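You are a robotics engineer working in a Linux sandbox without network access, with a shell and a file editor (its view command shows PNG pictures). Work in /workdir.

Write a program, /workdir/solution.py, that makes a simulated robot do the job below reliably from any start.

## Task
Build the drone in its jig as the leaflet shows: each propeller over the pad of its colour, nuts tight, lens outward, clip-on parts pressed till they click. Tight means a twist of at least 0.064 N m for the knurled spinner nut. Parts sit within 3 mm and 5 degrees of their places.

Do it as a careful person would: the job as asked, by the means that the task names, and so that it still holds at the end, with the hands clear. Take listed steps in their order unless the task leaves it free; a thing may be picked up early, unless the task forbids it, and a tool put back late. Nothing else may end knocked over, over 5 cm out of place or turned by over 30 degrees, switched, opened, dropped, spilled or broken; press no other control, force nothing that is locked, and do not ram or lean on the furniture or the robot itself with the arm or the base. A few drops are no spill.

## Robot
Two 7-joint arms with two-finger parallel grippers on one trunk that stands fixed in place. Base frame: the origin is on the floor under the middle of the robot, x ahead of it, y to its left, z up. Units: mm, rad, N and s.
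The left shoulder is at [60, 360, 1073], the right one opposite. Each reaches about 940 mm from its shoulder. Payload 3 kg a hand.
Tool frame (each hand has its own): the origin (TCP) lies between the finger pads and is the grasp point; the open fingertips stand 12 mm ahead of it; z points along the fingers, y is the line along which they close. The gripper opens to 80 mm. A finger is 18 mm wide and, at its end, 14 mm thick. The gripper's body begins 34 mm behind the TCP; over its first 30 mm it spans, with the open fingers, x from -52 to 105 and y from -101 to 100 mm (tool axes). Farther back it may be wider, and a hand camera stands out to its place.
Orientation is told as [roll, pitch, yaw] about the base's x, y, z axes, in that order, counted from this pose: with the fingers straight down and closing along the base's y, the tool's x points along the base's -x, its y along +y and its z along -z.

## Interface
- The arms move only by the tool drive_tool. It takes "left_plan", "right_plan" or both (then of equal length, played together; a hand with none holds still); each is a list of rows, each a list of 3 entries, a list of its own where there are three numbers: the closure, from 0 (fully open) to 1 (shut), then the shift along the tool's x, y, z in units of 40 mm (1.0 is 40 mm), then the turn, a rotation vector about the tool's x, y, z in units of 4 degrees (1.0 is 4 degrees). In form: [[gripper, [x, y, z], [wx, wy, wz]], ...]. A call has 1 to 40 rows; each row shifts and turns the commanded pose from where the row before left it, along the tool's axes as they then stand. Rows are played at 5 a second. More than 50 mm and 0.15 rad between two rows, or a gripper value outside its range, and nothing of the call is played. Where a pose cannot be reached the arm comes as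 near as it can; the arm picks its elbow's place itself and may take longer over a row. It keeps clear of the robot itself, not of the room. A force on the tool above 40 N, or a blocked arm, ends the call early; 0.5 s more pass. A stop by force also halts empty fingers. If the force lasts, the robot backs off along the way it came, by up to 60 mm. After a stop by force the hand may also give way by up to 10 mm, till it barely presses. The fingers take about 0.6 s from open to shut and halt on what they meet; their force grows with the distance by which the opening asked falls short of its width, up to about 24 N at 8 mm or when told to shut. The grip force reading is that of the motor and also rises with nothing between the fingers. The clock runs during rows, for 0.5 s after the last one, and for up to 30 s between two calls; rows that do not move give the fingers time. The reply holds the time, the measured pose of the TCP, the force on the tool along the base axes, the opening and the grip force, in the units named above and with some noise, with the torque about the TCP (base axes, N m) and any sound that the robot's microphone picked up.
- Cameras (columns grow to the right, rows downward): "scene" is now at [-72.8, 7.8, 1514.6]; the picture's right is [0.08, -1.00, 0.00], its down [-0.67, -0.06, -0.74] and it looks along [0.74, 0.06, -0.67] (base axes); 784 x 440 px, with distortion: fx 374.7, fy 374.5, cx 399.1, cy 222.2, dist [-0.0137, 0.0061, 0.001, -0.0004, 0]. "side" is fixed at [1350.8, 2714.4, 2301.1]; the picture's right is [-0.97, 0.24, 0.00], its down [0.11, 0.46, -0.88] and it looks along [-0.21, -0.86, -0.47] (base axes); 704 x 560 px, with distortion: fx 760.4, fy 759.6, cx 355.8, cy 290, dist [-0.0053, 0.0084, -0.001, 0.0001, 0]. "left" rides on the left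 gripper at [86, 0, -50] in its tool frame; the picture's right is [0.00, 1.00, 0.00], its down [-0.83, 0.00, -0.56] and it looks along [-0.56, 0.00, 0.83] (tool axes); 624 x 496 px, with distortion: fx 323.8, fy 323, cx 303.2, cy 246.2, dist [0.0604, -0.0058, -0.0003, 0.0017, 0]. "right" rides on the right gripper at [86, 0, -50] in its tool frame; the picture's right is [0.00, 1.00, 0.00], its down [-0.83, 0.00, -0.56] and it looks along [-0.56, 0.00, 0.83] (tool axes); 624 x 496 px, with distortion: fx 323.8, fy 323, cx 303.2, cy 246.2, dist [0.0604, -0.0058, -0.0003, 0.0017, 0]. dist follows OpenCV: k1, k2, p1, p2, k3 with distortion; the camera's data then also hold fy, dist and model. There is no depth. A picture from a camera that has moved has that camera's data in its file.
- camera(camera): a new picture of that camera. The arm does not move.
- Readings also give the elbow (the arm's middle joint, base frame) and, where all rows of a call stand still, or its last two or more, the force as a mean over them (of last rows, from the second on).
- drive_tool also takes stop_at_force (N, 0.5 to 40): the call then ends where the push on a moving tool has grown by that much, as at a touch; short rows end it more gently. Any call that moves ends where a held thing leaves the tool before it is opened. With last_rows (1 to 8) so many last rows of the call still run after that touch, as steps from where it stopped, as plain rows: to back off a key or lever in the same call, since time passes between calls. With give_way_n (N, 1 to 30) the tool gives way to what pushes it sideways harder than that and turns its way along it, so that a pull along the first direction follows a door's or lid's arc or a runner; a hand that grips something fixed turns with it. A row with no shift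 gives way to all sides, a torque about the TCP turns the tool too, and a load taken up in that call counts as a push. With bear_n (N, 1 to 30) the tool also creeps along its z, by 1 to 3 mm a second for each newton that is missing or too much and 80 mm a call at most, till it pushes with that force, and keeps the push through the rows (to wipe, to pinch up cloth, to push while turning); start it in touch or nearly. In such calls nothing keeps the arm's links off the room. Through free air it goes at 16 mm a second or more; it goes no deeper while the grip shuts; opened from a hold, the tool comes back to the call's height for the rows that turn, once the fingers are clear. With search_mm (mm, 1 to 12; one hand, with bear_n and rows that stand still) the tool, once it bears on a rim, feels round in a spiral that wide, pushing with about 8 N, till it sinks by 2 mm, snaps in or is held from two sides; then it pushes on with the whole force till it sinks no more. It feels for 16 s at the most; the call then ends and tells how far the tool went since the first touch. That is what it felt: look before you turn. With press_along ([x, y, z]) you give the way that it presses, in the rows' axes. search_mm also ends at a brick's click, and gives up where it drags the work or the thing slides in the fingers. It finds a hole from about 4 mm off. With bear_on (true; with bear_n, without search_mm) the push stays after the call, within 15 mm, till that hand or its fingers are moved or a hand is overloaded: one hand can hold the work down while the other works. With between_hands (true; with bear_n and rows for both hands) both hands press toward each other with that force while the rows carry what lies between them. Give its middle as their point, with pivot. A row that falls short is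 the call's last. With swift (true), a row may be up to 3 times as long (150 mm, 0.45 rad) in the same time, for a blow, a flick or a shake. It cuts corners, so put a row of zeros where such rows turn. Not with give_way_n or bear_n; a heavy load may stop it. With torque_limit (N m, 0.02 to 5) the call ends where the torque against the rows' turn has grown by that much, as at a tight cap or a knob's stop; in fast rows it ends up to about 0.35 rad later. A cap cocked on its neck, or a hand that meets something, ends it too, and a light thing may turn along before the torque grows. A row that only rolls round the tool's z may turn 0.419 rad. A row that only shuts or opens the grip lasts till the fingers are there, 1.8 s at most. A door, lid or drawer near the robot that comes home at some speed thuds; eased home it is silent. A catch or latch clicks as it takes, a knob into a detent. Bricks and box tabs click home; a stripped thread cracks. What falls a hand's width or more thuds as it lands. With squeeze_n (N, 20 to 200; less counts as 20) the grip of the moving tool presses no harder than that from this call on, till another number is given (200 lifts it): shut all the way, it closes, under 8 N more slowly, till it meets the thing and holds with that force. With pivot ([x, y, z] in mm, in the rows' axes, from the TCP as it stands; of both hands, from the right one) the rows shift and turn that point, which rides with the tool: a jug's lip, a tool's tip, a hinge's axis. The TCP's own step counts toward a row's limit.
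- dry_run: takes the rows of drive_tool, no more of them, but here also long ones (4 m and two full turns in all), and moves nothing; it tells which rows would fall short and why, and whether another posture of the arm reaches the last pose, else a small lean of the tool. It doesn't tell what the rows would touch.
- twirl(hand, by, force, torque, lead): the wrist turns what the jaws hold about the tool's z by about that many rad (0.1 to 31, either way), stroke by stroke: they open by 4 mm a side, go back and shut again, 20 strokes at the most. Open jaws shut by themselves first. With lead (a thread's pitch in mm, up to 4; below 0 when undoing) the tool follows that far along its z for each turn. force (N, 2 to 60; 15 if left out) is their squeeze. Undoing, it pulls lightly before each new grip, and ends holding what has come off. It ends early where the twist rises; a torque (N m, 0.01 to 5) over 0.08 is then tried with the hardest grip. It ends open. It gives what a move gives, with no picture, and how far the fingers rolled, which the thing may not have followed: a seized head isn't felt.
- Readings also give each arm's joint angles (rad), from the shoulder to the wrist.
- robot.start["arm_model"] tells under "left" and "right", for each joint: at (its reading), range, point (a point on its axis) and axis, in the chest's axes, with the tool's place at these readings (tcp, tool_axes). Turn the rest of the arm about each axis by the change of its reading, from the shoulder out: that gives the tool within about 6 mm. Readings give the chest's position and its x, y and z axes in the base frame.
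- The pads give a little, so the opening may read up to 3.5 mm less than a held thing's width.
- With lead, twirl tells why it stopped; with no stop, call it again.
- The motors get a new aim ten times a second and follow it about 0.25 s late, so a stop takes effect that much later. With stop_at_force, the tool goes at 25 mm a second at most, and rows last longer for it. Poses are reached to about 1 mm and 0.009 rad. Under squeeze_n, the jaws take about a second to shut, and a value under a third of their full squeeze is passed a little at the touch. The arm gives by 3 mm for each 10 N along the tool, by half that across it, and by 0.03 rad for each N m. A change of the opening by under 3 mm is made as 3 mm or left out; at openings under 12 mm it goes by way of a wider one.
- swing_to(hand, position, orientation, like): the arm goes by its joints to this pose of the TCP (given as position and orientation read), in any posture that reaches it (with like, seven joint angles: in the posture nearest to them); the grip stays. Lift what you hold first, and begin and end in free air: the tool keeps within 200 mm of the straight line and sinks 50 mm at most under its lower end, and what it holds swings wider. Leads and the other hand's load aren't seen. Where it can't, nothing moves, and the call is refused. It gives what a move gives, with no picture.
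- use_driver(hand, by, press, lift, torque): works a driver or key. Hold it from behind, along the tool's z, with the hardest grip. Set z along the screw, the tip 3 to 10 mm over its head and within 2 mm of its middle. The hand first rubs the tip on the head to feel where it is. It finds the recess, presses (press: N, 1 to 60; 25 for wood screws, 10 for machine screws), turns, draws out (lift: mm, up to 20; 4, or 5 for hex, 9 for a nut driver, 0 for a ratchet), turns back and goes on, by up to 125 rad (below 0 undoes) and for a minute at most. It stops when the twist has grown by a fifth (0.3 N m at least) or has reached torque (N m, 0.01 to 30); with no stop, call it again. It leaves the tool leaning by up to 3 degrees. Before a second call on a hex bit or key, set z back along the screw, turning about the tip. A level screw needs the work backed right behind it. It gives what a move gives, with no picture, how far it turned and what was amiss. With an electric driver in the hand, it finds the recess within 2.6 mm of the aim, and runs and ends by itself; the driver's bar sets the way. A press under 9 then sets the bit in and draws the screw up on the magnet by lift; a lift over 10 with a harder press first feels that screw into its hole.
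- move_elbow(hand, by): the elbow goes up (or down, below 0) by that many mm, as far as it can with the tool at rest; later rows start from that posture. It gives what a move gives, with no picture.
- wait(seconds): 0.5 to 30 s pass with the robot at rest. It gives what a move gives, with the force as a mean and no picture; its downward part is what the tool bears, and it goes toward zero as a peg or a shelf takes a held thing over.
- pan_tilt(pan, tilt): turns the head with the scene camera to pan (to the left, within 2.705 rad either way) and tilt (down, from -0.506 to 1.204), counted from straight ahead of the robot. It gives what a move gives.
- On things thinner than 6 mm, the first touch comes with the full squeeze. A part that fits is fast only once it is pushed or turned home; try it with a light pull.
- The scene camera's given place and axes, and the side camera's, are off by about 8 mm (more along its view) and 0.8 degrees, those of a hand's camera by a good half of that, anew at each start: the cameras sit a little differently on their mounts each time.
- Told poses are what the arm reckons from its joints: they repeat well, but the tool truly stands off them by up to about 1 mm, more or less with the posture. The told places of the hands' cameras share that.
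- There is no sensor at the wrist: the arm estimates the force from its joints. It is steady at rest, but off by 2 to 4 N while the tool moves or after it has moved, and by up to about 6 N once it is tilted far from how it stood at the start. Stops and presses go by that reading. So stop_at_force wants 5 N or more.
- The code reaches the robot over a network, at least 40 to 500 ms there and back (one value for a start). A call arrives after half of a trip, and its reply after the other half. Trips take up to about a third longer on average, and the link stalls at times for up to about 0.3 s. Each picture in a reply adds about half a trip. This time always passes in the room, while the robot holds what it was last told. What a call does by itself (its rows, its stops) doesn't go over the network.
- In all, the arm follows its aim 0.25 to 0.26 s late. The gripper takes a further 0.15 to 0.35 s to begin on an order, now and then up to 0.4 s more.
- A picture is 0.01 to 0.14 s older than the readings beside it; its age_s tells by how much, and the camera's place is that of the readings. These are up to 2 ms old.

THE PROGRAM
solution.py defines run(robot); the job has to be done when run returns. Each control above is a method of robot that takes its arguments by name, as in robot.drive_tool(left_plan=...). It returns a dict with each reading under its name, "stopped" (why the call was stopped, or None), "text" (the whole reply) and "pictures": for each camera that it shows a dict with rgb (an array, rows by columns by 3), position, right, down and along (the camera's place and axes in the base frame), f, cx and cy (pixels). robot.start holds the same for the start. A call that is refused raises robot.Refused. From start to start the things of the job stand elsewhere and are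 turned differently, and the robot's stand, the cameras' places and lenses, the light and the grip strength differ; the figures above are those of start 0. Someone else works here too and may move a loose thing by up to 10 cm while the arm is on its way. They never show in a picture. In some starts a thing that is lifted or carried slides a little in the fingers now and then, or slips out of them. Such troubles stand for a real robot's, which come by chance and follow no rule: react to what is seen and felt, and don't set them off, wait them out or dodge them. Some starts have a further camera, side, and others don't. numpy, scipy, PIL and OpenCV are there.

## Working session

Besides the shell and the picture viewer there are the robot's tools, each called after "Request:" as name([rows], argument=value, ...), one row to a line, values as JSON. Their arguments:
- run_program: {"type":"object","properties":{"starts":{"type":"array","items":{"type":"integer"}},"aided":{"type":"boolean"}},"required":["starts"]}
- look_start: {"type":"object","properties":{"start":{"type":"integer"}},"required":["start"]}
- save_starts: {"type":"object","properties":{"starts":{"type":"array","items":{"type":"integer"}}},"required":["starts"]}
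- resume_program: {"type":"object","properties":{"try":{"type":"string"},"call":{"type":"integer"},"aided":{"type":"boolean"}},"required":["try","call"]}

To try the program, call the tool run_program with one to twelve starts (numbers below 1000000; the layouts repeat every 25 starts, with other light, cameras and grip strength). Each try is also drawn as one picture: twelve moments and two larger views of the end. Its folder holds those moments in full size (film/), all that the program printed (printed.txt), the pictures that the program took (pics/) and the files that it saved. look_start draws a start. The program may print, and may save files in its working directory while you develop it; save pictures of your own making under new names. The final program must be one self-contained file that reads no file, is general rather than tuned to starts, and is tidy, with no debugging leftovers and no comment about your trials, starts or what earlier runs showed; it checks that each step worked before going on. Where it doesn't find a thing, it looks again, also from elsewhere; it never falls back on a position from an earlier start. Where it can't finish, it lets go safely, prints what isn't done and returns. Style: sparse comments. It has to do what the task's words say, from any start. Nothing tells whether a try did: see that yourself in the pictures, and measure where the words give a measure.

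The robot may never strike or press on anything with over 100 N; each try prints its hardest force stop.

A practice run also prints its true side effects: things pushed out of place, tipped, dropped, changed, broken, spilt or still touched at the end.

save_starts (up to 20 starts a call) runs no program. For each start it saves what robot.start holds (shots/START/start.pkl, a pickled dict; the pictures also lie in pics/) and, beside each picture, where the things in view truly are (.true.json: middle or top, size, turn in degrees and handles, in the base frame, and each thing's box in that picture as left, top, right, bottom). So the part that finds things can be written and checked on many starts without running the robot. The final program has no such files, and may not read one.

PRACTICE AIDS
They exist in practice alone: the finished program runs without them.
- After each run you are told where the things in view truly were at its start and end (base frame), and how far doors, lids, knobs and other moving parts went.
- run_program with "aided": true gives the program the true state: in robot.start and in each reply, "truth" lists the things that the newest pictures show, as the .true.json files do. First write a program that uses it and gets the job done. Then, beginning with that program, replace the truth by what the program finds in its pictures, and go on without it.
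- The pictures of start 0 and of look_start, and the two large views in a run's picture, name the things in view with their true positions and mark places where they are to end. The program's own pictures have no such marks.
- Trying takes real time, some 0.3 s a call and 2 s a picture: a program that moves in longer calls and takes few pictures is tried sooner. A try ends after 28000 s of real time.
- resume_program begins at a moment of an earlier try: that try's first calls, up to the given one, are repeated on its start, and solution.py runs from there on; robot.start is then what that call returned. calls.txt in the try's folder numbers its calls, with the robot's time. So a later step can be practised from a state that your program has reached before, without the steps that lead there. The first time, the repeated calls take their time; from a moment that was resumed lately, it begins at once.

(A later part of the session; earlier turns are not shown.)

```bash
cd /workdir && cat src/c_vision.py
```

```text
# ---------------------------------------------------------------- pictures

TOLD_CAMERA = rigid((86, 0, -50), np.array([[0, -0.8274, -0.5617], [1, 0, 0], [0, -0.5617, 0.8274]]))

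# hue, how far it may be off, range of saturation, range of brightness
COLOURS = {"orange": (26, 14, 0.42, 2, 0.25, 2), "teal": (185, 17, 0.42, 2, 0.2, 2), "yellow": (52, 14, 0.38, 2, 0.35, 2),
           "red": (0, 16, 0.45, 2, 0.12, 2), "blue": (220, 20, 0.42, 2, 0.15, 2), "purple": (268, 32, 0.16, 2, 0.15, 2),
           "green": (105, 45, 0.22, 2, 0.12, 2), "white": (0, 999, -1, 0.22, 0.55, 2), "black": (0, 999, -1, 0.45, -1, 0.36),
           "steel": (0, 999, -1, 0.26, 0.2, 2)}


class View:
    """A hand camera's picture, with the tool's pose and the opening it was taken at."""

    def __init__(self, picture, tool, opening, mount):
        self.tool, self.camera = tool, tool @ mount
        self.fingers = finger_shape(opening), self.tool
        self.focal = np.array([picture["f"], picture.get("fy", picture["f"])])
        self.centre = np.array([picture["cx"], picture["cy"]])
        self.dist = np.array(picture.get("dist", np.zeros(5)), float)
        self.rgb = picture["rgb"][:, :, :3].astype(np.float32)
        self.size = np.array(self.rgb.shape[1::-1])
        self.smooth = cv2.GaussianBlur(self.rgb, (0, 0), 0.6)
        self.maps = {}

    def remounted(self, mount):
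        view = copy.copy(self)
        view.camera = self.tool @ mount
        return view

    def structure(self, blur):
        """Products of the colour gradients (xx, xy, yy) at each pixel, with soft shadows filtered out."""
        if blur not in self.maps:
            fine, coarse = (cv2.GaussianBlur(self.rgb, (0, 0), width) for width in (blur, 2.5 * blur))
            gy, gx = np.gradient((fine - coarse) * blur, axis=(0, 1))
            self.maps[blur] = np.dstack([(a * b).sum(2) for a, b in ((gx, gx), (gx, gy), (gy, gy))])
        return self.maps[blur]

    def likeness(self, colour):
        if colour not in self.maps:
            hue, off, s0, s1, v0, v1 = COLOURS[colour]
            h, s, v = cv2.split(cv2.cvtColor(self.smooth / 255, cv2.COLOR_RGB2HSV))
            margins = (off - abs(wrap(h - hue))) / 10, np.minimum(s - s0, s1 - s) / 0.12, np.minimum(v - v0, v1 - v) / 0.12
            self.maps[colour] = np.prod(np.clip(0.5 + np.array(margins), 0, 1), axis=0)
        return self.maps[colour]

    def project(self, points):
        local = apply(inv(self.camera), points)
        x, y = (np.clip(local[..., i] / np.maximum(local[..., 2], 1.0), -1.6, 1.6) for i in (0, 1))
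        k1, k2, p1, p2, k3 = self.dist
        r2 = x * x + y * y
        radial = 1 + r2 * (k1 + r2 * (k2 + r2 * k3))
        bent = np.stack([x * radial + 2 * p1 * x * y + p2 * (r2 + 2 * x * x),
                         y * radial + p1 * (r2 + 2 * y * y) + 2 * p2 * x * y], -1)
        return bent * self.focal + self.centre

    def rays(self, pixels):
        flat = cv2.undistortPoints(((pixels - self.centre) / self.focal)[:, None], np.eye(3), self.dist)[:, 0]
        return unit(np.c_[flat, np.ones(len(flat))]) @ self.camera[:3, :3].T

    def shows(self, pixels, margin=3):
        return ((pixels > margin) & (pixels < self.size - 1 - margin)).all(-1)

    def sees(self, points, others):
        """Which points lie in the picture with nothing in front of them."""
        sight = points - self.camera[:3, 3]
        free = cast_all([*others, self.fingers], self.camera[:3, 3], unit(sight)) > np.linalg.norm(sight, axis=1) - 0.3
        return free & self.shows(self.project(points))

    def outline(self, shape, pose, others, margin=3):
        """The shape's edge points that show, their directions, and the share of them that nothing hides."""
        back = inv(pose)
        index, whole = shape.outline(apply(back, self.camera[:3, 3]), [(s, back @ p) for s, p in [*others, self.fingers]])
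        index = index[self.shows(self.project(apply(pose, shape.points[index])), margin)]
        return shape.points[index], shape.tangents[index], len(index) / max(whole, 1)


def sample(image, pixels):
    count = pixels.size // 2
    rows = np.zeros((count // 500 + 1, 500, 2), np.float32)
    rows.reshape(-1, 2)[:count] = pixels.reshape(-1, 2)
    values = cv2.remap(image, rows, None, cv2.INTER_LINEAR, borderMode=cv2.BORDER_REPLICATE)
    return values.reshape(-1, *image.shape[2:])[:count].reshape(pixels.shape[:-1] + image.shape[2:])


class Match:
    """The picture's edges next to a shape's outline."""

    def __init__(self, view, shape, pose, others, reach):
        self.points, tangents, _ = view.outline(shape, pose, others, reach + 2)
        pixels = view.project(apply(pose, self.points))
        tangent = unit(view.project(apply(pose, self.points + 0.1 * tangents)) - pixels)
        self.normal = tangent[:, ::-1] * [-1, 1]
        self.found, self.weight = pixels, np.zeros(len(pixels))
        if len(pixels) == 0:
            return
        steps = np.arange(-reach - 1, reach + 1.01, 0.5)
        line = pixels[:, None] + steps[None, :, None] * self.normal[:, None]
        profile = sum(sample(view.smooth, line + s * tangent[:, None]) for s in (-1.2, 0, 1.2)) / 3
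        slope = np.linalg.norm(profile[:, 2:] - profile[:, :-2], axis=2)
        low, mid, high = slope[:, :-2], slope[:, 1:-1], slope[:, 2:]
        steps = steps[2:-2]
        merit = np.sqrt(mid) * ((mid >= low) & (mid > high)) * np.exp(-0.7 * (steps / reach) ** 2)
        rows, best = np.arange(len(pixels)), merit.argmax(1)
        low, mid, high = low[rows, best], mid[rows, best], high[rows, best]
        fine = np.clip(0.25 * (high - low) / np.maximum(2 * mid - low - high, 1e-3), -0.25, 0.25)
        self.found = pixels + (steps[best] + fine)[:, None] * self.normal
        self.weight = np.clip((mid - 4) / 14, 0, 1) * (merit[rows, best] > 0)

    def errors(self, view, pose):
        return ((view.project(apply(pose, self.points)) - self.found) * self.normal).sum(1)


def refine(scene, spread, reaches=(5, 3, 2), start=0):
    """Fits the numbers of scene(numbers) -> [(view, shape, pose, other bodies)], each expected at 0 with the given
    spread. Returns them and the share of the outlines that lies on the pictures' edges."""
    spread = np.asarray(spread, float)
    numbers = np.zeros(len(spread)) + start
    for reach in reaches:
        matches = [Match(*sight, reach) for sight in scene(numbers)]
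        weight = np.concatenate([m.weight for m in matches])
        if len(weight) < 12:
            return numbers, 0.0

        def errors(values):
            return np.concatenate([m.errors(view, pose) for m, (view, _, pose, _) in zip(matches, scene(values))])

        error = errors(numbers)
        slopes = np.array([(errors(numbers + 0.01 * e) - error) / 0.01 for e in np.eye(len(spread))]).T
        step = np.zeros(len(spread))
        for scale in np.geomspace(reach / 2, reach / 5, 6):
            w = 0.25 * weight / (1 + ((error + slopes @ step) / scale) ** 2) ** 2
            step = -np.linalg.solve((slopes.T * w) @ slopes + np.diag(spread ** -2),
                                    (slopes.T * w) @ error + numbers / spread ** 2)
        numbers = numbers + step
    return numbers, float(np.mean((abs(errors(numbers)) < 1.0) * (weight > 0.15)))


def grid(*axes):
    return np.stack(np.meshgrid(*axes, indexing="ij"), -1).reshape(-1, len(axes))


def span(half, step):
    count = int(np.ceil(half / step))
    return np.arange(-count, count + 1) * step


def sweep(view, shape, pose, others, offsets=np.zeros((1, 3)), blur=0.7, most=150):
    """How well outline and colour agree with the picture, with the shape shifted by each offset (base axes)."""
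    points, tangents, shown = view.outline(shape, pose, others)
    if len(points) < 8 or shown < 0.15:
        return np.zeros(len(offsets))
    thin = slice(None, None, 1 + len(points) // most)
    points, ahead = apply(pose, points[thin]), apply(pose, points[thin] + 0.1 * tangents[thin])
    tx, ty = unit(view.project(ahead) - view.project(points)).T
    xx, xy, yy = np.moveaxis(sample(view.structure(blur), view.project(points + offsets[:, None])), -1, 0)
    along = xx * tx * tx + 2 * xy * tx * ty + yy * ty * ty
    score = ((xx + yy - 2 * along) / (xx + yy + 1.5 * np.sqrt(xx + yy) + 0.2)).mean(1)
    spots = apply(pose, shape.key_spots)
    spots = spots[view.sees(spots, [*others, (shape, pose)])]
    if len(spots) > 2:
        score *= 0.2 + 0.8 * sample(view.likeness(shape.key), view.project(spots + offsets[:, None])).mean(1)
    return score


def locate(views, shape, poses, others, offsets, spread, blur=0.8):
    """The best of the poses, shifted by the best offset and refined, and its score; spread is in the base's axes."""
    scores = np.array([sum(sweep(view, shape, pose, others, offsets, blur) for view in views) for pose in poses])
    which, where = np.unravel_index(scores.argmax(), scores.shape)
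    rough = shift(*offsets[where]) @ poses[which]
    numbers, share = refine(lambda numbers: [(view, shape, nudge_about(rough, numbers), others) for view in views], spread)
    pose = nudge_about(rough, numbers)
    return pose, np.sqrt(share) * np.mean([sweep(view, shape, pose, others) for view in views])


def search(view, shape, rests, places, others):
    """Where the shape shows, lying in one of its rests on one of the places: [(score, pose)], best first."""
    height = np.mean([apply(rest, shape.key_spots)[:, 2].mean() for rest in rests])
    middles = places + height * Z
    tinted = cv2.dilate(view.likeness(shape.key), np.ones((9, 9)))
    edged = cv2.dilate(view.structure(1.1)[..., ::2].sum(2), np.ones((31, 31)))
    pixels = view.project(middles)
    keep = np.flatnonzero(view.shows(pixels) & (sample(tinted, pixels) > 0.5) & (sample(edged, pixels) > 8))
    places = places[keep[view.sees(middles[keep], others)]]
    tiles, seeds = places // [50, 50, 20] @ [1e6, 1e3, 1], []
    for tile in np.unique(tiles):
        own = places[tiles == tile]
        middle = own.mean(0)
        for rest in rests:
            scores = sweep(view, shape, shift(*middle) @ rest, others, own - middle, 1.1, 80)
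            seeds.append((scores.max(), shift(*own[scores.argmax()]) @ rest))
    found = []
    for _, seed in apart([s for s in seeds if s[0] > 0.2], shape, 12)[:8]:
        pose, score = locate([view], shape, [seed], others, grid(span(3, 0.75), span(3, 0.75), [0]), [2, 2, 1, 0.1, 0.1, 4])
        found.append((score * min(1, 1.5 * view.outline(shape, pose, others)[2]), pose))
    return apart(found, shape, 12)


def apart(scored, shape, gap):
    """The best of (score, pose) pairs, less those within gap of a better one."""
    kept = []
    for score, pose in sorted(scored, key=lambda pair: -pair[0]):
        if all(np.linalg.norm(apply(pose, shape.middle) - apply(other, shape.middle)) > gap for _, other in kept):
            kept.append((score, pose))
    return kept


def blobs(view, colour):
    """Rays to the largest roundish patches of a colour."""
    _, _, stats, middles = cv2.connectedComponentsWithStats((view.likeness(colour) > 0.5).astype(np.uint8))
    width, height, area = stats[:, 2:].T
    keep = np.flatnonzero((area > 60) & (area > 0.4 * np.maximum(width, height) ** 2) & (width < view.size[0] / 3))
    keep = keep[np.argsort(-area[keep])][:6]
    return view.rays(middles[keep]) if len(keep) else np.zeros((0, 3))


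def find_frame(view):
    """The frame's pose from three of its coloured pads, or None."""
    eye, rays, guesses = view.camera[:3, 3], {colour: blobs(view, colour) for colour in ("orange", "teal")}, []
    for pads in itertools.combinations(PADS.values(), 3):
        model = np.array([complex(*at) for at, _ in pads])
        for three in itertools.product(*(rays[colour][rays[colour][:, 2] < -0.2] for _, colour in pads)):
            seen = np.array([complex(*(ray[:2] / -ray[2])) for ray in three])
            if seen.std() > 0.02:
                factor, origin = np.polyfit(seen, model, 1)
                miss, drop = abs(factor * seen + origin - model).max(), abs(factor)
                foot = -origin / factor * drop
                guesses.append((miss, shift(*eye) @ shift(foot.real, foot.imag, -drop) @ turn(z=-np.angle(factor, True))))
    fits = [locate([view], FRAME, [pose], [], grid(span(4, 2), span(4, 2), span(6, 3)), [3, 3, 5, 0.7, 0.7, 2], 1.6)
            for miss, pose in sorted(guesses, key=lambda pair: pair[0])[:8] if miss < 9]
    pose, score = max(fits, key=lambda pair: pair[1], default=(None, 0))
    return pose if score > 0.25 else None


def find_leaflet(views, frame):
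    """The leaflet's pose behind the frame, from its white rim against what lies round it."""
    half = LEAFLET_WIDTH / 2
    rim = np.array([(y, 0, 0, 1) for y in np.arange(8 - half, half, 16)]
                   + [(s * half, z, -s, 0) for s in (1, -1) for z in np.arange(8, 130, 12)])
    inner, outer = (apply(LEAFLET_LEAN, np.c_[np.zeros(len(rim)), rim[:, :2] + d * rim[:, 2:]]) for d in (5, -6))
    whites = []
    for view in views:
        white = cv2.GaussianBlur(view.rgb.min(2) / 255, (0, 0), 1.5)
        shape, tool = view.fingers
        for corners in np.split(view.project(apply(tool, shape.corners)), 2):
            cv2.fillConvexPoly(white, cv2.convexHull(corners.astype(np.int32)), np.nan)
        white[[0, -1]] = white[:, [0, -1]] = np.nan
        whites.append(white)
    places = apply(frame, grid(np.arange(90, 330, 4), span(320, 8), [TABLE]))
    best = []
    for yaw in yaw_of(frame) + span(24, 2):
        score = 0
        for view, white in zip(views, whites):
            a, b = (sample(white, view.project(places[:, None] + apply(turn(z=yaw), side))) for side in (inner, outer))
            score = score + np.nansum(np.clip(a - b, -0.25, 0.25), axis=1)
        best.append((score.max(), shift(*places[score.argmax()]) @ turn(z=yaw)))
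    score, pose = max(best, key=lambda pair: pair[0])
    return pose if score > 4 else None


def fit_fingers(view):
    """The camera's mount, roughly, from where the fingers show."""
    shape, tool = view.fingers
    bare = view.remounted(TOLD_CAMERA)
    bare.fingers = shape, shift(z=1e4)
    offsets = grid(span(13, 1.3), span(13, 1.3), span(28, 2)) @ bare.camera[:3, :3].T
    pose, _ = locate([bare], shape, [tool], [], offsets, [2, 2, 2, 0.1, 0.1, 0.1], 2.0)
    return inv(pose) @ bare.camera


def calibrate(views, mount, frame):
    """The camera's mount and the frame's pose that suit all views of the frame and the fingers."""
    def scene(numbers):
        placed = [view.remounted(mount @ nudge(numbers[:6])) for view in views]
        return ([(view, FRAME, nudge_about(frame, numbers[6:]), []) for view in placed]
                + [(view, *view.fingers, []) for view in placed[:2]])

    numbers, share = refine(scene, [3, 3, 3, 0.7, 0.7, 0.7, 5, 5, 5, 0.1, 0.1, 2], (9, 7, 5, 4, 3, 2, 2))
    return mount @ nudge(numbers[:6]), nudge_about(frame, numbers[6:]), share
```

```bash
cd /workdir && cat src/d_arm.py src/e_plan.py
```

```text
# ---------------------------------------------------------------- arms

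DOWN = rigid(axes=np.diag([-1.0, 1, -1]))
PAD_MIDDLE, FINGERTIP = 3.4, 12.0
UPPER_ARM, FOREARM, MOST_STRETCH, LEAST_BEND, MOST_TWIST = 326.6, 392.8, 706, 13, 100
STILL = [[0, 0, 0], [0, 0, 0]]


class Trouble(Exception):
    """Something went wrong that a new look and a new try may mend."""


def lean(azimuth, tilt):
    """The tool's turn with its camera toward the azimuth and its fingers leaning that way."""
    return turn(z=azimuth) @ turn(y=-tilt) @ turn(z=180) @ DOWN


def pinch(floor, tilt, back=0.0):
    """The tool, leaning toward x, with the pads round the z axis and their lowest corner at the floor."""
    height = floor + 8.6 * np.cos(np.radians(tilt)) + 9 * abs(np.sin(np.radians(tilt)))
    return shift(-back, 0, height) @ lean(0, tilt) @ shift(z=-PAD_MIDDLE)


class Posture:
    """How an arm with its elbow up stands for each of the tool's poses."""

    def __init__(self, sign, poses):
        shoulder, z = np.array([60, 360 * sign, 1073]), poses[:, :3, 2]
        crossing = poses[:, :3, 3] - 207 * z
        forearm = unit(crossing - shoulder - 200 * Z)
        for _ in range(5):
            across = unit(forearm - dot(forearm, z)[:, None] * z)
            wrist = crossing - 88 * across
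            self.stretch, line = np.linalg.norm(wrist - shoulder, axis=1), unit(wrist - shoulder)
            cosine = (self.stretch ** 2 + FOREARM ** 2 - UPPER_ARM ** 2) / (2 * self.stretch * FOREARM)
            dip = np.arccos(np.clip(cosine, -1, 1))[:, None] + np.radians(12.1)
            forearm = np.cos(dip) * line - np.sin(dip) * unit(Z - line[:, 2:] * line)
        x, sideways = poses[:, :3, 0], unit(np.cross(forearm, z))
        self.outward = unit(line * [1, 1, 0])
        self.bend = np.degrees(np.arccos(dot(forearm, z)))
        self.roll = wrap(sign * np.degrees(np.arctan2(dot(np.cross(across, x), z), -dot(across, x))) + 60) - 60
        tilt = np.degrees(np.arccos(np.clip(-z[:, 2], -1, 1)))
        self.spare_roll = np.minimum(self.roll + 206 + 0.55 * tilt, 105 - self.roll)
        self.twist = np.degrees(np.arccos(np.clip(dot(sideways, unit(np.cross(Z, forearm))), -1, 1)))
        self.spare = np.min([MOST_STRETCH - self.stretch, 1.5 * (self.bend - LEAST_BEND), 2 * self.spare_roll,
                             0.6 * (MOST_TWIST - self.twist)], axis=0)
        self.joints = np.stack([crossing + 70 * z, crossing, wrist, wrist + 70 * sideways, wrist - 70 * sideways], 1)


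class Arm:
    """Keeps track of the commanded pose (aim), which is what the rows act on."""

    def __init__(self, robot, side):
        self.robot, self.side, self.sign = robot, side, 1 if side == "left" else -1
        self.reply, self.clicks = robot.start, 0
        self.mount, self.closure, self.load = TOLD_CAMERA, 0.0, None
        self.aim = self.pose

    def read(self, name):
        return np.array(self.reply[f"{self.side}_{name}"], float)

    @property
    def pose(self):
        axes = Rotation.from_euler("xyz", self.read("orientation")).as_matrix()
        return rigid(self.read("position"), axes) @ DOWN

    @property
    def width(self):
        return float(self.read("grip_width"))

    @property
    def holds(self):
        lost = "left the tool" in str(self.reply.get("stopped"))
        return self.load is not None and not lost and self.width > max(self.load.grip.width - 6, 2)

    @property
    def lag(self):
        """How far the tool stays over its aim."""
        return self.pose[2, 3] - self.aim[2, 3]

    def look(self):
        return View(self.robot.camera(camera=self.side)["pictures"][self.side], self.pose, self.width, self.mount)

    def rows(self, poses, step=40):
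        rows = []
        for pose in poses:
            spin, way = turn_between(self.aim, pose), (pose - self.aim)[:3, 3]
            only_rolls = np.abs([*spin[:2], *(way @ pose[:3, :2])]).max() < 1e-6
            count = int(max(np.linalg.norm(way) / step, np.linalg.norm(spin) / (23.9 if only_rolls else 8.5))) + 1
            for i in range(count):
                axes = (self.aim @ turn(*spin * i / count))[:3, :3]
                rows.append([self.closure, (way @ axes / count / 40).tolist(), (spin / count / 4).tolist()])
            self.aim = pose
        return rows

    def can_follow(self, poses):
        rows = copy.copy(self).rows(poses)
        return len(rows) <= 40 and "fall short" not in self.robot.dry_run(**{f"{self.side}_plan": rows})["text"]

    def jaw_row(self, opening):
        self.closure = float(np.clip(1 - opening / 80, 0, 1))
        return [[self.closure, *STILL]]

    def drive(self, rows, **options):
        """Plays the rows and tells whether they all ran."""
        for first in range(0, len(rows), 40):
            self.reply = self.robot.drive_tool(**{f"{self.side}_plan": rows[first:first + 40]}, **options)
            self.clicks += any(word in str(self.reply.get("heard")) for word in ("snap", "click"))
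            if self.reply["stopped"]:
                self.aim = self.pose
                return False
        return True

    def resync(self):
        """Draws the aim toward the measured pose; only where nothing pushes on the tool."""
        pose = self.pose
        share = 1.0 if distance(pose, self.aim) > 1.8 else 0.35
        self.aim = nudge_about(self.aim, [*share * (pose - self.aim)[:3, 3], 0, 0, 0])
        self.aim = self.aim @ turn(*share * turn_between(self.aim, pose))

    def move(self, *poses, step=40, **options):
        """A move through free air that has to arrive."""
        for path in (poses, poses[-1:]):
            if not self.drive(self.rows(path, step) + [[self.closure, *STILL]], **options):
                raise Trouble(f"the {self.side} arm was stopped: {self.reply['stopped']}")
            miss = distance(self.pose, poses[-1]) + 1.5 * np.linalg.norm(turn_between(self.pose, poses[-1]))
            self.resync()
            if miss < 4:
                return
            if miss > 40:
                break
            self.aim = self.pose
        self.aim = self.pose
        raise Trouble(f"the {self.side} arm fell {miss:.0f} mm short")

    def push(self, pose, step=3, **options):
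        """A move that may meet something."""
        return self.drive(self.rows([pose], step), **options)

    def relax(self):
        self.push(self.pose)

    def grip(self, opening):
        self.drive(self.jaw_row(opening))
        if opening > 0:
            self.aim = self.pose

    def route(self, start, goal):
        """Poses from start to goal that keep the arm within its reach and the last joint off its stops."""
        def swung(z):
            swing = unit(np.cross(start[:3, 2], z)) * np.arccos(np.clip(z @ start[:3, 2], -1, 1))[..., None]
            return Rotation.from_rotvec(swing).as_matrix() @ start[:3, :3]

        ends = Posture(self.sign, np.array([start, goal]))
        twist, needed = turn_between(rigid(axes=swung(goal[:3, 2])), goal)[2], self.sign * (ends.roll[0] - ends.roll[1])
        twist = needed + wrap(twist - needed)
        angle = np.hypot(twist, np.degrees(np.linalg.norm((goal - start)[:3, 2])))
        share = np.linspace(0, 1, int(max(distance(start, goal) / 36, angle / 7.8)) + 2)[:, None]
        poses = start + share[:, None] * (goal - start)
        for _ in range(15):
            poses[:, :3, 2] = unit(poses[:, :3, 2])
            posture = Posture(self.sign, poses)
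            over = posture.stretch - max(MOST_STRETCH - 4, *ends.stretch)
            straight = posture.bend < min(LEAST_BEND + 4, *ends.bend) - 0.01
            poses[:, :3, 3] -= np.maximum(over, 0)[:, None] * posture.outward
            poses[:, :3, 2] -= 0.035 * straight[:, None] * posture.outward
        poses[:, :3, :3] = swung(unit(poses[:, :3, 2])) @ Rotation.from_euler("z", share * twist, True).as_matrix()
        return poses


# ---------------------------------------------------------------- keeping clear

STRAINED = 100


def underside(x0, x1, y0, y1, z0, z1, spacing):
    """Points on those faces of a box in the tool's axes that may face down."""
    points = grid(*(np.linspace(a, b, int((b - a) / spacing) + 2) for a, b in ((x0, x1), (y0, y1), (z0, z1))))
    return points[(points[:, 0] == x0) | (points[:, 2] == z1)]


HAND = np.vstack([underside(-20, 20, -101, 101, -100, -34, 9), underside(-52, -20, -17, 17, -85, -48, 8),
                  underside(20, 106, -22, 22, -80, -34, 9)])
JOINT_RADIUS = 62
JOINT = JOINT_RADIUS * unit(underside(-1, 1, -1, 1, -1, 0, 0.4) * [1, 1, -1] - [0, 0, 0.4])


def finger_points(width, opening):
    """The room that the fingers take between holding this width and standing this far open."""
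    inner, outer = (width / 2 + 3 if width else 0), opening / 2
    half = np.vstack([underside(-9, 9, inner, outer + 14, -5, 12, 3), underside(-9, 9, inner + 6, outer + 21, -14, -5, 4),
                      underside(-10, 10, inner + 9, outer + 28, -34, -14, 5)])
    return np.vstack([half, half * [1, -1, 1]])


def placed(poses, points):
    return points @ poses[:, :3, :3].transpose(0, 2, 1) + poses[:, None, :3, 3]


class Relief:
    """The height of everything on the bench on a 2 mm grid, grown sideways by several margins."""

    def __init__(self, frame, bodies):
        self.origin, self.grown = frame[:2, 3] - [400, 640], {}
        heights = np.full((400, 640), frame[2, 3] + TABLE, np.float32)
        for shape, pose in bodies:
            normals = shape.normals @ pose[:3, :3].T
            offsets = shape.offsets + normals @ pose[:3, 3]
            for (faces, _, _), hull in zip(shape.solids, shape.hulls):
                corners = apply(pose, hull)
                cells = np.transpose(self.cells(corners))
                low, high = cells.min(0), cells.max(0) + 1
                mask = np.zeros(high - low, np.uint8)
                cv2.fillConvexPoly(mask, cv2.convexHull((cells - low)[:, ::-1].astype(np.int32)), 1)
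                inside = np.argwhere(mask) + low
                upper = normals[faces][:, 2] > 0.2
                normal, offset = normals[faces][upper], offsets[faces][upper]
                roofs = (offset - (self.origin + 2 * inside) @ normal[:, :2].T + np.hypot(*normal[:, :2].T)) / normal[:, 2]
                np.maximum.at(heights, tuple(inside.T), roofs.min(1, initial=corners[:, 2].max()))
        self.grown[0] = heights

    def cells(self, points):
        cells = np.clip(np.rint((points[..., :2] - self.origin) / 2).astype(int), 0, [399, 639])
        return cells[..., 0], cells[..., 1]

    def height(self, cells, margin=0):
        if margin not in self.grown:
            disc = cv2.getStructuringElement(cv2.MORPH_ELLIPSE, (margin + 1, margin + 1))
            self.grown[margin] = cv2.dilate(self.grown[0], disc)
        return self.grown[margin][cells]

    def gap(self, points, margin):
        return (points[..., 2] - self.height(self.cells(points), margin)).min(-1)

    def room(self, points, margins, gain=1):
        """About how far each set of points stays from everything; gain makes a gap in height count for more."""
        cells = self.cells(points)
        return np.max([np.minimum(m, gain * (points[..., 2] - self.height(cells, m)).min(-1)) for m in margins], axis=0)


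def hand_points(poses, joints):
    return np.concatenate([placed(poses, HAND), (joints[:, :, None] + JOINT).reshape(len(poses), -1, 3)], axis=1)


def effort(arm, relief, poses, fingers):
    """A cost for each pose of the tool: over STRAINED near a limit, endless beyond it."""
    posture, cost = Posture(arm.sign, poses), np.full(len(poses), np.inf)
    near = np.flatnonzero(posture.spare > -6)
    if len(near):
        tips = relief.room(placed(poses[near], fingers), (2, 4, 8), 3)
        body = relief.room(hand_points(poses[near], posture.joints[near]), (6, 12, 20))
        spare, tilt = posture.spare[near], np.degrees(np.arccos(np.clip(-poses[near, 2, 2], -1, 1)))
        own = (12 / np.maximum(tips, 1) + 36 / np.maximum(body, 1) + np.maximum(16 - spare, 0) / 6 + 0.05 * tilt
               + 0.006 * abs(posture.roll[near] + 170) + STRAINED * ((spare < 0) | (tips < 2) | (body < 4)))
        cost[near] = np.where((tips > -1) & (body > 1), own, np.inf)
    return cost


@dataclass(eq=False)
class Thing:
    part: Part
    pose: np.ndarray
    score: float = 1.0
    stray: bool = False

    @property
    def kind(self):
        return self.part.kind

    @property
    def middle(self):
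        return apply(self.pose, self.part.shape.middle)


@dataclass
class Carry:
    """The tool in the thing's axes: grasp as it lies, gripped once the fingers have shut, hold as last seen."""
    cost: float
    arm: Arm = None
    thing: Thing = None
    grip: Grip = None
    grasp: np.ndarray = None
    gripped: np.ndarray = None
    hold: np.ndarray = None
    target: np.ndarray = None


def plan_carry(arms, thing, grips, relief, targets, costs, spins):
    """The best way for one arm to take the thing and set it down in one of the target poses."""
    best = Carry(np.inf)
    for grip, arm in itertools.product(grips, arms):
        fingers, sides = finger_points(grip.width, grip.opening), np.array([turn(z=side) for side in grip.sides])
        for floor, back, tilt in itertools.product(grip.floors, grip.backs, grip.tilts):
            extra = grip.cost + 0.3 * (floor - grip.floors[0]) + 0.08 * back
            if extra > best.cost:
                continue
            grasps = sides @ pinch(floor, tilt, back)
            taking = effort(arm, relief, thing.pose @ grasps, fingers) + extra
            if taking.min() >= best.cost:
                continue
            holds = (turn(z=thing.part.grips[0].sides[0]) @ pinch(floor, tilt, back))[None] if spins else grasps
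            setting = effort(arm, relief, (targets @ holds[:, None]).reshape(-1, 4, 4), fingers).reshape(len(holds), -1)
            total = taking[:, None] + setting + costs
            side, target = np.unravel_index(total.argmin(), total.shape)
            if total.min() < best.cost:
                hold = holds[0 if spins else side]
                best = Carry(total.min(), arm, thing, grip, grasps[side], hold, hold, targets[target])
    return best


def plan_strokes(arms, relief, seat, grip):
    """The arm, tilt and falling azimuths with which a nut is screwed down soonest."""
    azimuths, fingers, plans = np.arange(360, 0, -4), finger_points(grip.width, grip.opening), []
    turns = np.array([seat @ turn(z=azimuth) for azimuth in azimuths])
    for arm, tilt in itertools.product(arms, range(0, 47, 2)):
        free = effort(arm, relief, turns @ pinch(grip.floors[0], tilt), fingers) < STRAINED
        runs = [int(np.argmin(np.roll(free, -first))) for first in range(len(free))]
        first, per_row = int(np.argmax(runs)), 8.4 if tilt else 23.8
        window = min(4 * (runs[first] - 1), 12 * per_row)
        if window >= 20:
            rows, middle = int(np.ceil(window / per_row)), azimuths[first] - 2 * (runs[first] - 1)
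            plans.append((window / (0.4 * rows + 2.6), arm, tilt, middle + np.linspace(window, -window, rows + 1) / 2))
    if not plans:
        raise Trouble("no room to turn the nut")
    return max(plans, key=lambda plan: plan[0])[1:]


def plan_sweep(arms, relief, propeller, angle):
    """The arm and the poses with which shut fingertips push a blade round by this angle."""
    plans = []
    bearings = np.linspace(-14 * np.sign(angle), angle, int(abs(angle) / 6) + 4)
    for arm, blade, azimuth, tilt in itertools.product(arms, (90, 270), ROUND[::3], TILTS[:7]):
        slant, axes = np.radians(tilt), lean(azimuth, tilt)
        section = apply(turn(z=azimuth), grid([-8.65 / np.cos(slant), 8.65 / np.cos(slant)], [-14.5, 14.5], [0]))
        poses = []
        for bearing in bearings:
            blade_axes = propeller @ turn(z=blade + bearing)
            behind = -np.sign(angle) * (7.4 + (section @ blade_axes[:3, 1]).max())
            depth = (4.5 + 8.65 * np.sin(slant)) / np.cos(slant)
            poses.append(shift(*apply(blade_axes, (42, behind, 5))) @ axes @ shift(z=depth - FINGERTIP))
        plans.append((effort(arm, relief, np.array(poses[::2]), finger_points(0, 0)).max() + 0.1 * tilt, arm, poses))
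    cost, arm, poses = min(plans, key=lambda plan: plan[0])
    return (arm, poses) if cost < STRAINED else (None, None)


def separation(arm, poses, other):
    """How far the hand and wrist at each pose stay from those of the other arm."""
    own = np.concatenate([placed(poses, HAND[::6]), Posture(arm.sign, poses).joints], axis=1)
    theirs = np.vstack([apply(other.aim, HAND[::6]), Posture(other.sign, other.aim[None]).joints[0]])
    radii = np.r_[np.full(len(HAND[::6]), 10), np.full(5, JOINT_RADIUS)]
    return np.array([(cdist(points, theirs) - radii - radii[:, None]).min() for points in own])
```

```bash
cd /workdir && cat src/f_bench.py
```

```text
# ---------------------------------------------------------------- the bench

MATS = [(-90, 265), (60, 265), (-90, -265), (60, -265)]
ELSEWHERE = [(-160, 0), (-160, 170), (-160, -170), (0, 130), (0, -130), (130, 0), (-160, 350), (-160, -350),
             (0, 380), (0, -380), (170, 300), (170, -300)]
SURE, LIKELY, FAINT = 0.4, 0.27, 0.17


def rests_of(part):
    """Of the turns in which a part looks the same, the one nearest to its place in the drone is taken."""
    return [turn(z=angle) for angle in span(part.period / 2, np.clip(300 / part.shape.radius, 5, 15))]


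class Bench:
    """What is known to stand on the bench, and moves and looks that keep clear of it."""

    def __init__(self, robot):
        self.robot, self.arms = robot, [Arm(robot, "left"), Arm(robot, "right")]
        self.frame = self.leaflet = None
        self.loose, self.pins, self.clues = [], [], []
        self.built, self.clicked = {}, set()

    def bodies(self, *without):
        """All that stands on the bench, less the given things and steps."""
        return ([(FRAME, self.frame), (JIG, self.frame), (LEAFLET, self.leaflet)] + self.pins
                + [(PARTS[step.kind].shape, self.frame @ pose) for step, pose in self.built.items() if step not in without]
                + [(thing.part.shape, thing.pose) for thing in self.loose if thing not in without])

    def relief(self, *without):
        return Relief(self.frame, self.bodies(*without))

    def other(self, arm):
        return self.arms[self.arms[0] is arm]

    def way(self, arm, goal):
        """Up, across and down, as low as clears everything."""
        relief, points = self.relief(), finger_points(0, arm.width)
        if arm.load:
            points = np.vstack([points, apply(inv(arm.load.hold), arm.load.thing.part.shape.points[::3])])
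        for height in self.frame[2, 3] + np.arange(0, 320, 12):
            poses = arm.route(*(raised(pose, max(height - pose[2, 3], 0)) for pose in (arm.aim, goal)))
            hand = hand_points(poses, Posture(arm.sign, poses).joints)
            if min(relief.gap(placed(poses, points), 12).min(), relief.gap(hand, 20).min()) > 12:
                break
        return [poses[0], *poses, *np.linspace(poses[-1], goal, int(distance(poses[-1], goal) / 20) + 2)]

    def travel(self, arm, goal):
        arm.move(*self.way(arm, goal))

    def park(self, arm):
        home = shift(430, 480 * arm.sign, 1020) @ lean(40 * arm.sign, 0)
        if distance(arm.aim, home) > 20:
            self.travel(arm, home)

    def look_at(self, arm, point, reach, azimuths=ROUND[::2]):
        """A picture with the point in its middle, this far from the camera."""
        ahead = apply(arm.mount, reach * Z)
        poses = np.array([shift(*point) @ lean(azimuth, tilt) @ shift(*-ahead) for azimuth in azimuths for tilt in TILTS[:6]])
        rolling = abs(Posture(arm.sign, poses).roll - Posture(arm.sign, arm.aim[None]).roll)
        cost = effort(arm, self.relief(), poses, finger_points(0, arm.width + 20)) + 0.02 * rolling
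        if cost.min() > STRAINED:
            return None
        self.travel(arm, poses[cost.argmin()])
        return arm.look()

    def find_jig(self):
        """Finds the frame and the leaflet from high up, looking round if need be."""
        views = []
        for arm in self.arms:
            view = arm.look()
            arm.mount = fit_fingers(view)
            views.append(view.remounted(arm.mount))
        frames = [find_frame(view) for view in views]
        for (x, y, azimuth), arm in itertools.product([(560, 160, 160), (420, 200, 180), (560, 300, 215)], self.arms):
            if any(frame is not None for frame in frames):
                break
            arm.move(*arm.route(arm.aim, shift(x, y * arm.sign, 1090) @ lean(azimuth * arm.sign, 0)))
            views.append(arm.look())
            frames.append(find_frame(views[-1]))
        self.frame = next((levelled(frame) for frame in frames if frame is not None), None)
        if self.frame is None:
            raise Trouble("the frame is nowhere to be seen")
        self.leaflet = find_leaflet(views, self.frame)
        if self.leaflet is None:
            self.leaflet = shift(z=1e4)

    def get_bearings(self):
        """Learns how each camera sits on its hand from views of the frame."""
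        self.find_jig()
        for arm in reversed(self.arms):
            self.park(self.other(arm))
            views = [self.look_at(arm, self.frame[:3, 3], 230, arm.sign * (middle + span(20, 10))) for middle in (180, 115, 50, -15)]
            views = [view for view in views if view]
            self.frame, _ = locate(views[:1], FRAME, [self.frame], [], grid(span(16, 2), span(16, 2), span(16, 4)),
                                   [3, 3, 5, 0.1, 0.1, 2], 1.6)
            arm.mount, frame, share = calibrate(views, arm.mount, self.frame)
            if share < 0.4:
                raise Trouble(f"the {arm.side} camera's views of the frame do not agree")
            self.frame = levelled(frame)

    def missing(self):
        wanted = Counter(step.kind for step in STEPS if step not in self.built)
        wanted.subtract(thing.kind for thing in self.loose + [arm.load.thing for arm in self.arms if arm.load])
        return +wanted

    def look_down(self, point, reach=240, azimuths=ROUND[::2]):
        """A picture of the point by the hand on its side."""
        arm = self.arms[int(point[1] < self.frame[1, 3])]
        self.park(self.other(arm))
        return self.look_at(arm, point, reach, azimuths)

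    def candidates(self, view, parts, on_top=False):
        """Such parts as the picture may show on the table and the mats, or on top of things too; best first."""
        bodies, found = [body for body in self.bodies() if body[0] not in PINS.values()], []
        places = apply(self.frame, grid(np.arange(TABLE_FRONT + 10, 300, 2), span(TABLE_SIDE + 60, 2), [MAT]))
        if on_top:
            relief = Relief(self.frame, bodies)
            tops = np.c_[places[:, :2], relief.height(relief.cells(places))]
            places = np.vstack([places, tops[abs(tops[:, 2] - self.frame[2, 3] - 8) < 32]])
        places = places[np.linalg.norm(places - view.camera[:3, 3], axis=1) < 330]
        for part in parts:
            found += [Thing(part, pose, score) for score, pose
                      in search(view, part.shape, rests_of(part), places + (part.pin or 0) * Z, bodies) if score > FAINT]
        return sorted(found, key=lambda thing: -thing.score)

    def is_news(self, thing, *others):
        known = self.loose + [Thing(PARTS[step.kind], self.frame @ pose) for step, pose in self.built.items()]
        return thing.kind in self.missing() and all(np.linalg.norm(thing.middle - other.middle) > 12 for other in [*known, *others])

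    def enlist(self, things, least):
        for thing in sorted(things, key=lambda thing: -thing.score):
            if thing.score > least and self.is_news(thing):
                self.loose.append(thing)

    def take_stock(self):
        """Finds the parts that stand on the mats."""
        found = []
        for spot in MATS:
            view = self.look_down(apply(self.frame, (*spot, MAT)))
            found += self.candidates(view, [PARTS[kind] for kind in self.missing()]) if view else []
            self.enlist(found, SURE)
        self.enlist(found, LIKELY)
        self.pins = [(PINS[thing.part.pin], raised(thing.pose, -thing.part.pin)) for thing in self.loose if thing.part.pin is not None]

    def survey(self, kind):
        """Looks for the missing parts, upright or fallen, first at the clues and then all round."""
        clues, self.clues, checked, sighted = self.clues, [], [], []
        if not clues and any(thing.kind == kind for thing in self.loose):
            return
        spots = list(apply(self.frame, [(x, y, MAT) for x, y in MATS + ELSEWHERE]))
        if clues:
            spots.sort(key=lambda spot: np.linalg.norm(spot - clues[0]))
        for spot in [np.r_[clue[:2], spots[0][2]] for clue in clues] + spots:
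            parts = [part for kind in self.missing() for part in [PARTS[kind], *FALLEN[kind]]]
            view = parts and self.look_down(spot)
            found = self.candidates(view, parts, True) if view else []
            for thing in found[:4]:
                if thing.score > 0.8 * LIKELY and self.is_news(thing, *[other for other in checked if other.score > 0.85 * thing.score]):
                    checked.append(thing)
                    sighted.append(self.second_look(view, [other for other in found if np.linalg.norm(other.middle - thing.middle) < 20]))
                    self.enlist(sighted, SURE)
        self.enlist(sighted, LIKELY)

    def second_look(self, first, rivals):
        """A picture from another side tells which of the rivals for one place is right, and just how it lies."""
        middle, back = rivals[0].middle, first.camera[:3, 3] - rivals[0].middle
        second = self.look_down(middle, 170, [azimuth for azimuth in ROUND[::2] if unit(back) @ turn(z=azimuth)[:3, 0] < 0.1])
        views, bodies, tries = [first, second or first], self.bodies(), []
        for slant, play, step, blur in ((0, 1.5, 0.75, 0.9), (32, 4.5, 1.5, 1.6)):
            offsets = (span(14, step)[:, None, None] * back / back[2] + grid(span(play, step), span(play, step), [0])).reshape(-1, 3)
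            for thing in rivals[:3]:
                about = shift(*thing.middle)
                poses = [about @ turn(*angles) @ inv(about) @ thing.pose for angles in grid(span(slant, 11), span(slant, 11), [0])]
                pose, score = locate(views, thing.part.shape, poses, bodies, offsets, [2, 2, 2, 6, 6, 6], blur)
                tries.append(Thing(thing.part, levelled(pose) if tilt_of(pose) < 3 else pose, score - 0.002 * slant, True))
            best = max(tries, key=lambda thing: thing.score)
            if best.score > SURE:
                break
        best.pose = raised(best.pose, max(self.frame[2, 3] + TABLE - best.part.shape.lowest(best.pose), 0))
        return best

    def follow(self, view, thing):
        """Brings a loose thing's pose up to date from a close picture, if it is still there."""
        poses = [thing.pose @ turn(z=angle) for angle in (span(8, 4) if thing.part.period else [0])]
        pose, score = locate([view], thing.part.shape, poses, self.bodies(thing), grid(span(7, 0.75), span(7, 0.75), [0]),
                             [2, 2, 0.7, 0.1, 0.1, 3])
        if score < max(FAINT, 0.5 * thing.score):
            self.forget(thing)
        else:
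            thing.pose = pose

    def forget(self, thing):
        self.loose.remove(thing)
        self.clues.append(thing.middle)

    def in_plain_sight(self, view, thing):
        return (distance(view.camera, thing.pose) < 220
                and view.outline(thing.part.shape, thing.pose, self.bodies(thing), 12)[2] > 0.85)

    def follow_frame(self, view, *held):
        """Brings the frame's pose up to date from it and its motors."""
        motors = [step for step in MOTORS if step in self.built]

        def scene(numbers):
            frame = nudge_about(self.frame, numbers)
            around = [(FRAME, frame), *held] + [(PARTS[step.kind].shape, frame @ pose) for step, pose in self.built.items()]
            return [(view, FRAME, frame, around[1:])] + [(view, PARTS["motor"].shape, frame @ step.seat, around) for step in motors]

        offsets = grid(span(6, 0.75), span(6, 0.75), [0])
        rough = offsets[sum(sweep(*sight, offsets, 2.0) for sight in scene(np.zeros(6))).argmax()]
        fits = [refine(scene, [2, 2, 0.7, 0.05, 0.05, 0.4], (6, 4, 3, 2), start) for start in (0, [*rough, 0, 0, 0])]
        numbers, share = max(fits, key=lambda fit: fit[1])
        if share < 0.3:
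            raise Trouble("the frame does not show where it was")
        self.frame = levelled(nudge_about(self.frame, numbers))

    def follow_load(self, view, load):
        """Fits the held part, which may have slid down or swung about the pads, and returns its pose."""
        shape, others, expected = load.thing.part.shape, self.bodies(), view.tool @ inv(load.gripped)
        pads = shift(*apply(view.tool, PAD_MIDDLE * Z)) @ turn(z=np.degrees(np.arctan2(view.tool[1, 0], view.tool[0, 0])))
        spins = "propeller" in load.thing.kind
        spread = np.array([1.5, 0.6, 1.5, 0.5, 2, 8 if spins else 1.5])

        def moved(numbers):
            return pads @ nudge(numbers) @ inv(pads) @ expected

        offsets, guesses = grid(span(5, 1), span(1, 1), np.arange(-9, 4)), []
        for swing, spin in itertools.product(span(16, 8), span(18, 6) if spins else [0]):
            numbers = np.c_[offsets, np.tile([0, swing, spin], (len(offsets), 1))]
            scores = sweep(view, shape, moved([0, 0, 0, 0, swing, spin]), others, offsets @ pads[:3, :3].T, 2.0, 100)
            scores *= 1 - 0.02 * np.linalg.norm(numbers / spread, axis=1)
            guesses.append((scores.max(), numbers[scores.argmax()]))
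        fits = [refine(lambda numbers: [(view, shape, moved(numbers), others)], np.hypot(spread, start / 2), start=start)
                for start in (np.zeros(6), max(guesses, key=lambda pair: pair[0])[1])]
        numbers, share = max(fits, key=lambda fit: fit[1] - 0.03 * np.linalg.norm(fit[0] / spread))
        if share > 0.3:
            load.hold = inv(moved(numbers)) @ view.tool
        return view.tool @ inv(load.hold)

    def gauge(self, view, step):
        """How far a fitted part stands over its seat; one that is not there is struck off."""
        self.follow_frame(view)
        part, expected = PARTS[step.kind], self.built[step]
        seated = self.frame @ step.seat @ turn(z=yaw_of(expected))
        poses = [seated @ turn(z=angle) for angle in (span(90, 4) if step.spins and part.period else [0])]
        play = 0.15 if step.spins else 0.5
        pose, score = locate([view], part.shape, poses, self.bodies(step), grid([0], [0], np.arange(0, step.entry + 1, 0.5)),
                             [play, play, 3, 0.3, 0.3, 2], 1.1)
        if score < FAINT:
            del self.built[step]
            raise Trouble(f"the {step.name} is not on its seat")
        self.built[step] = inv(self.frame) @ levelled(pose)
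        return (self.built[step] - step.seat)[2, 3]
```

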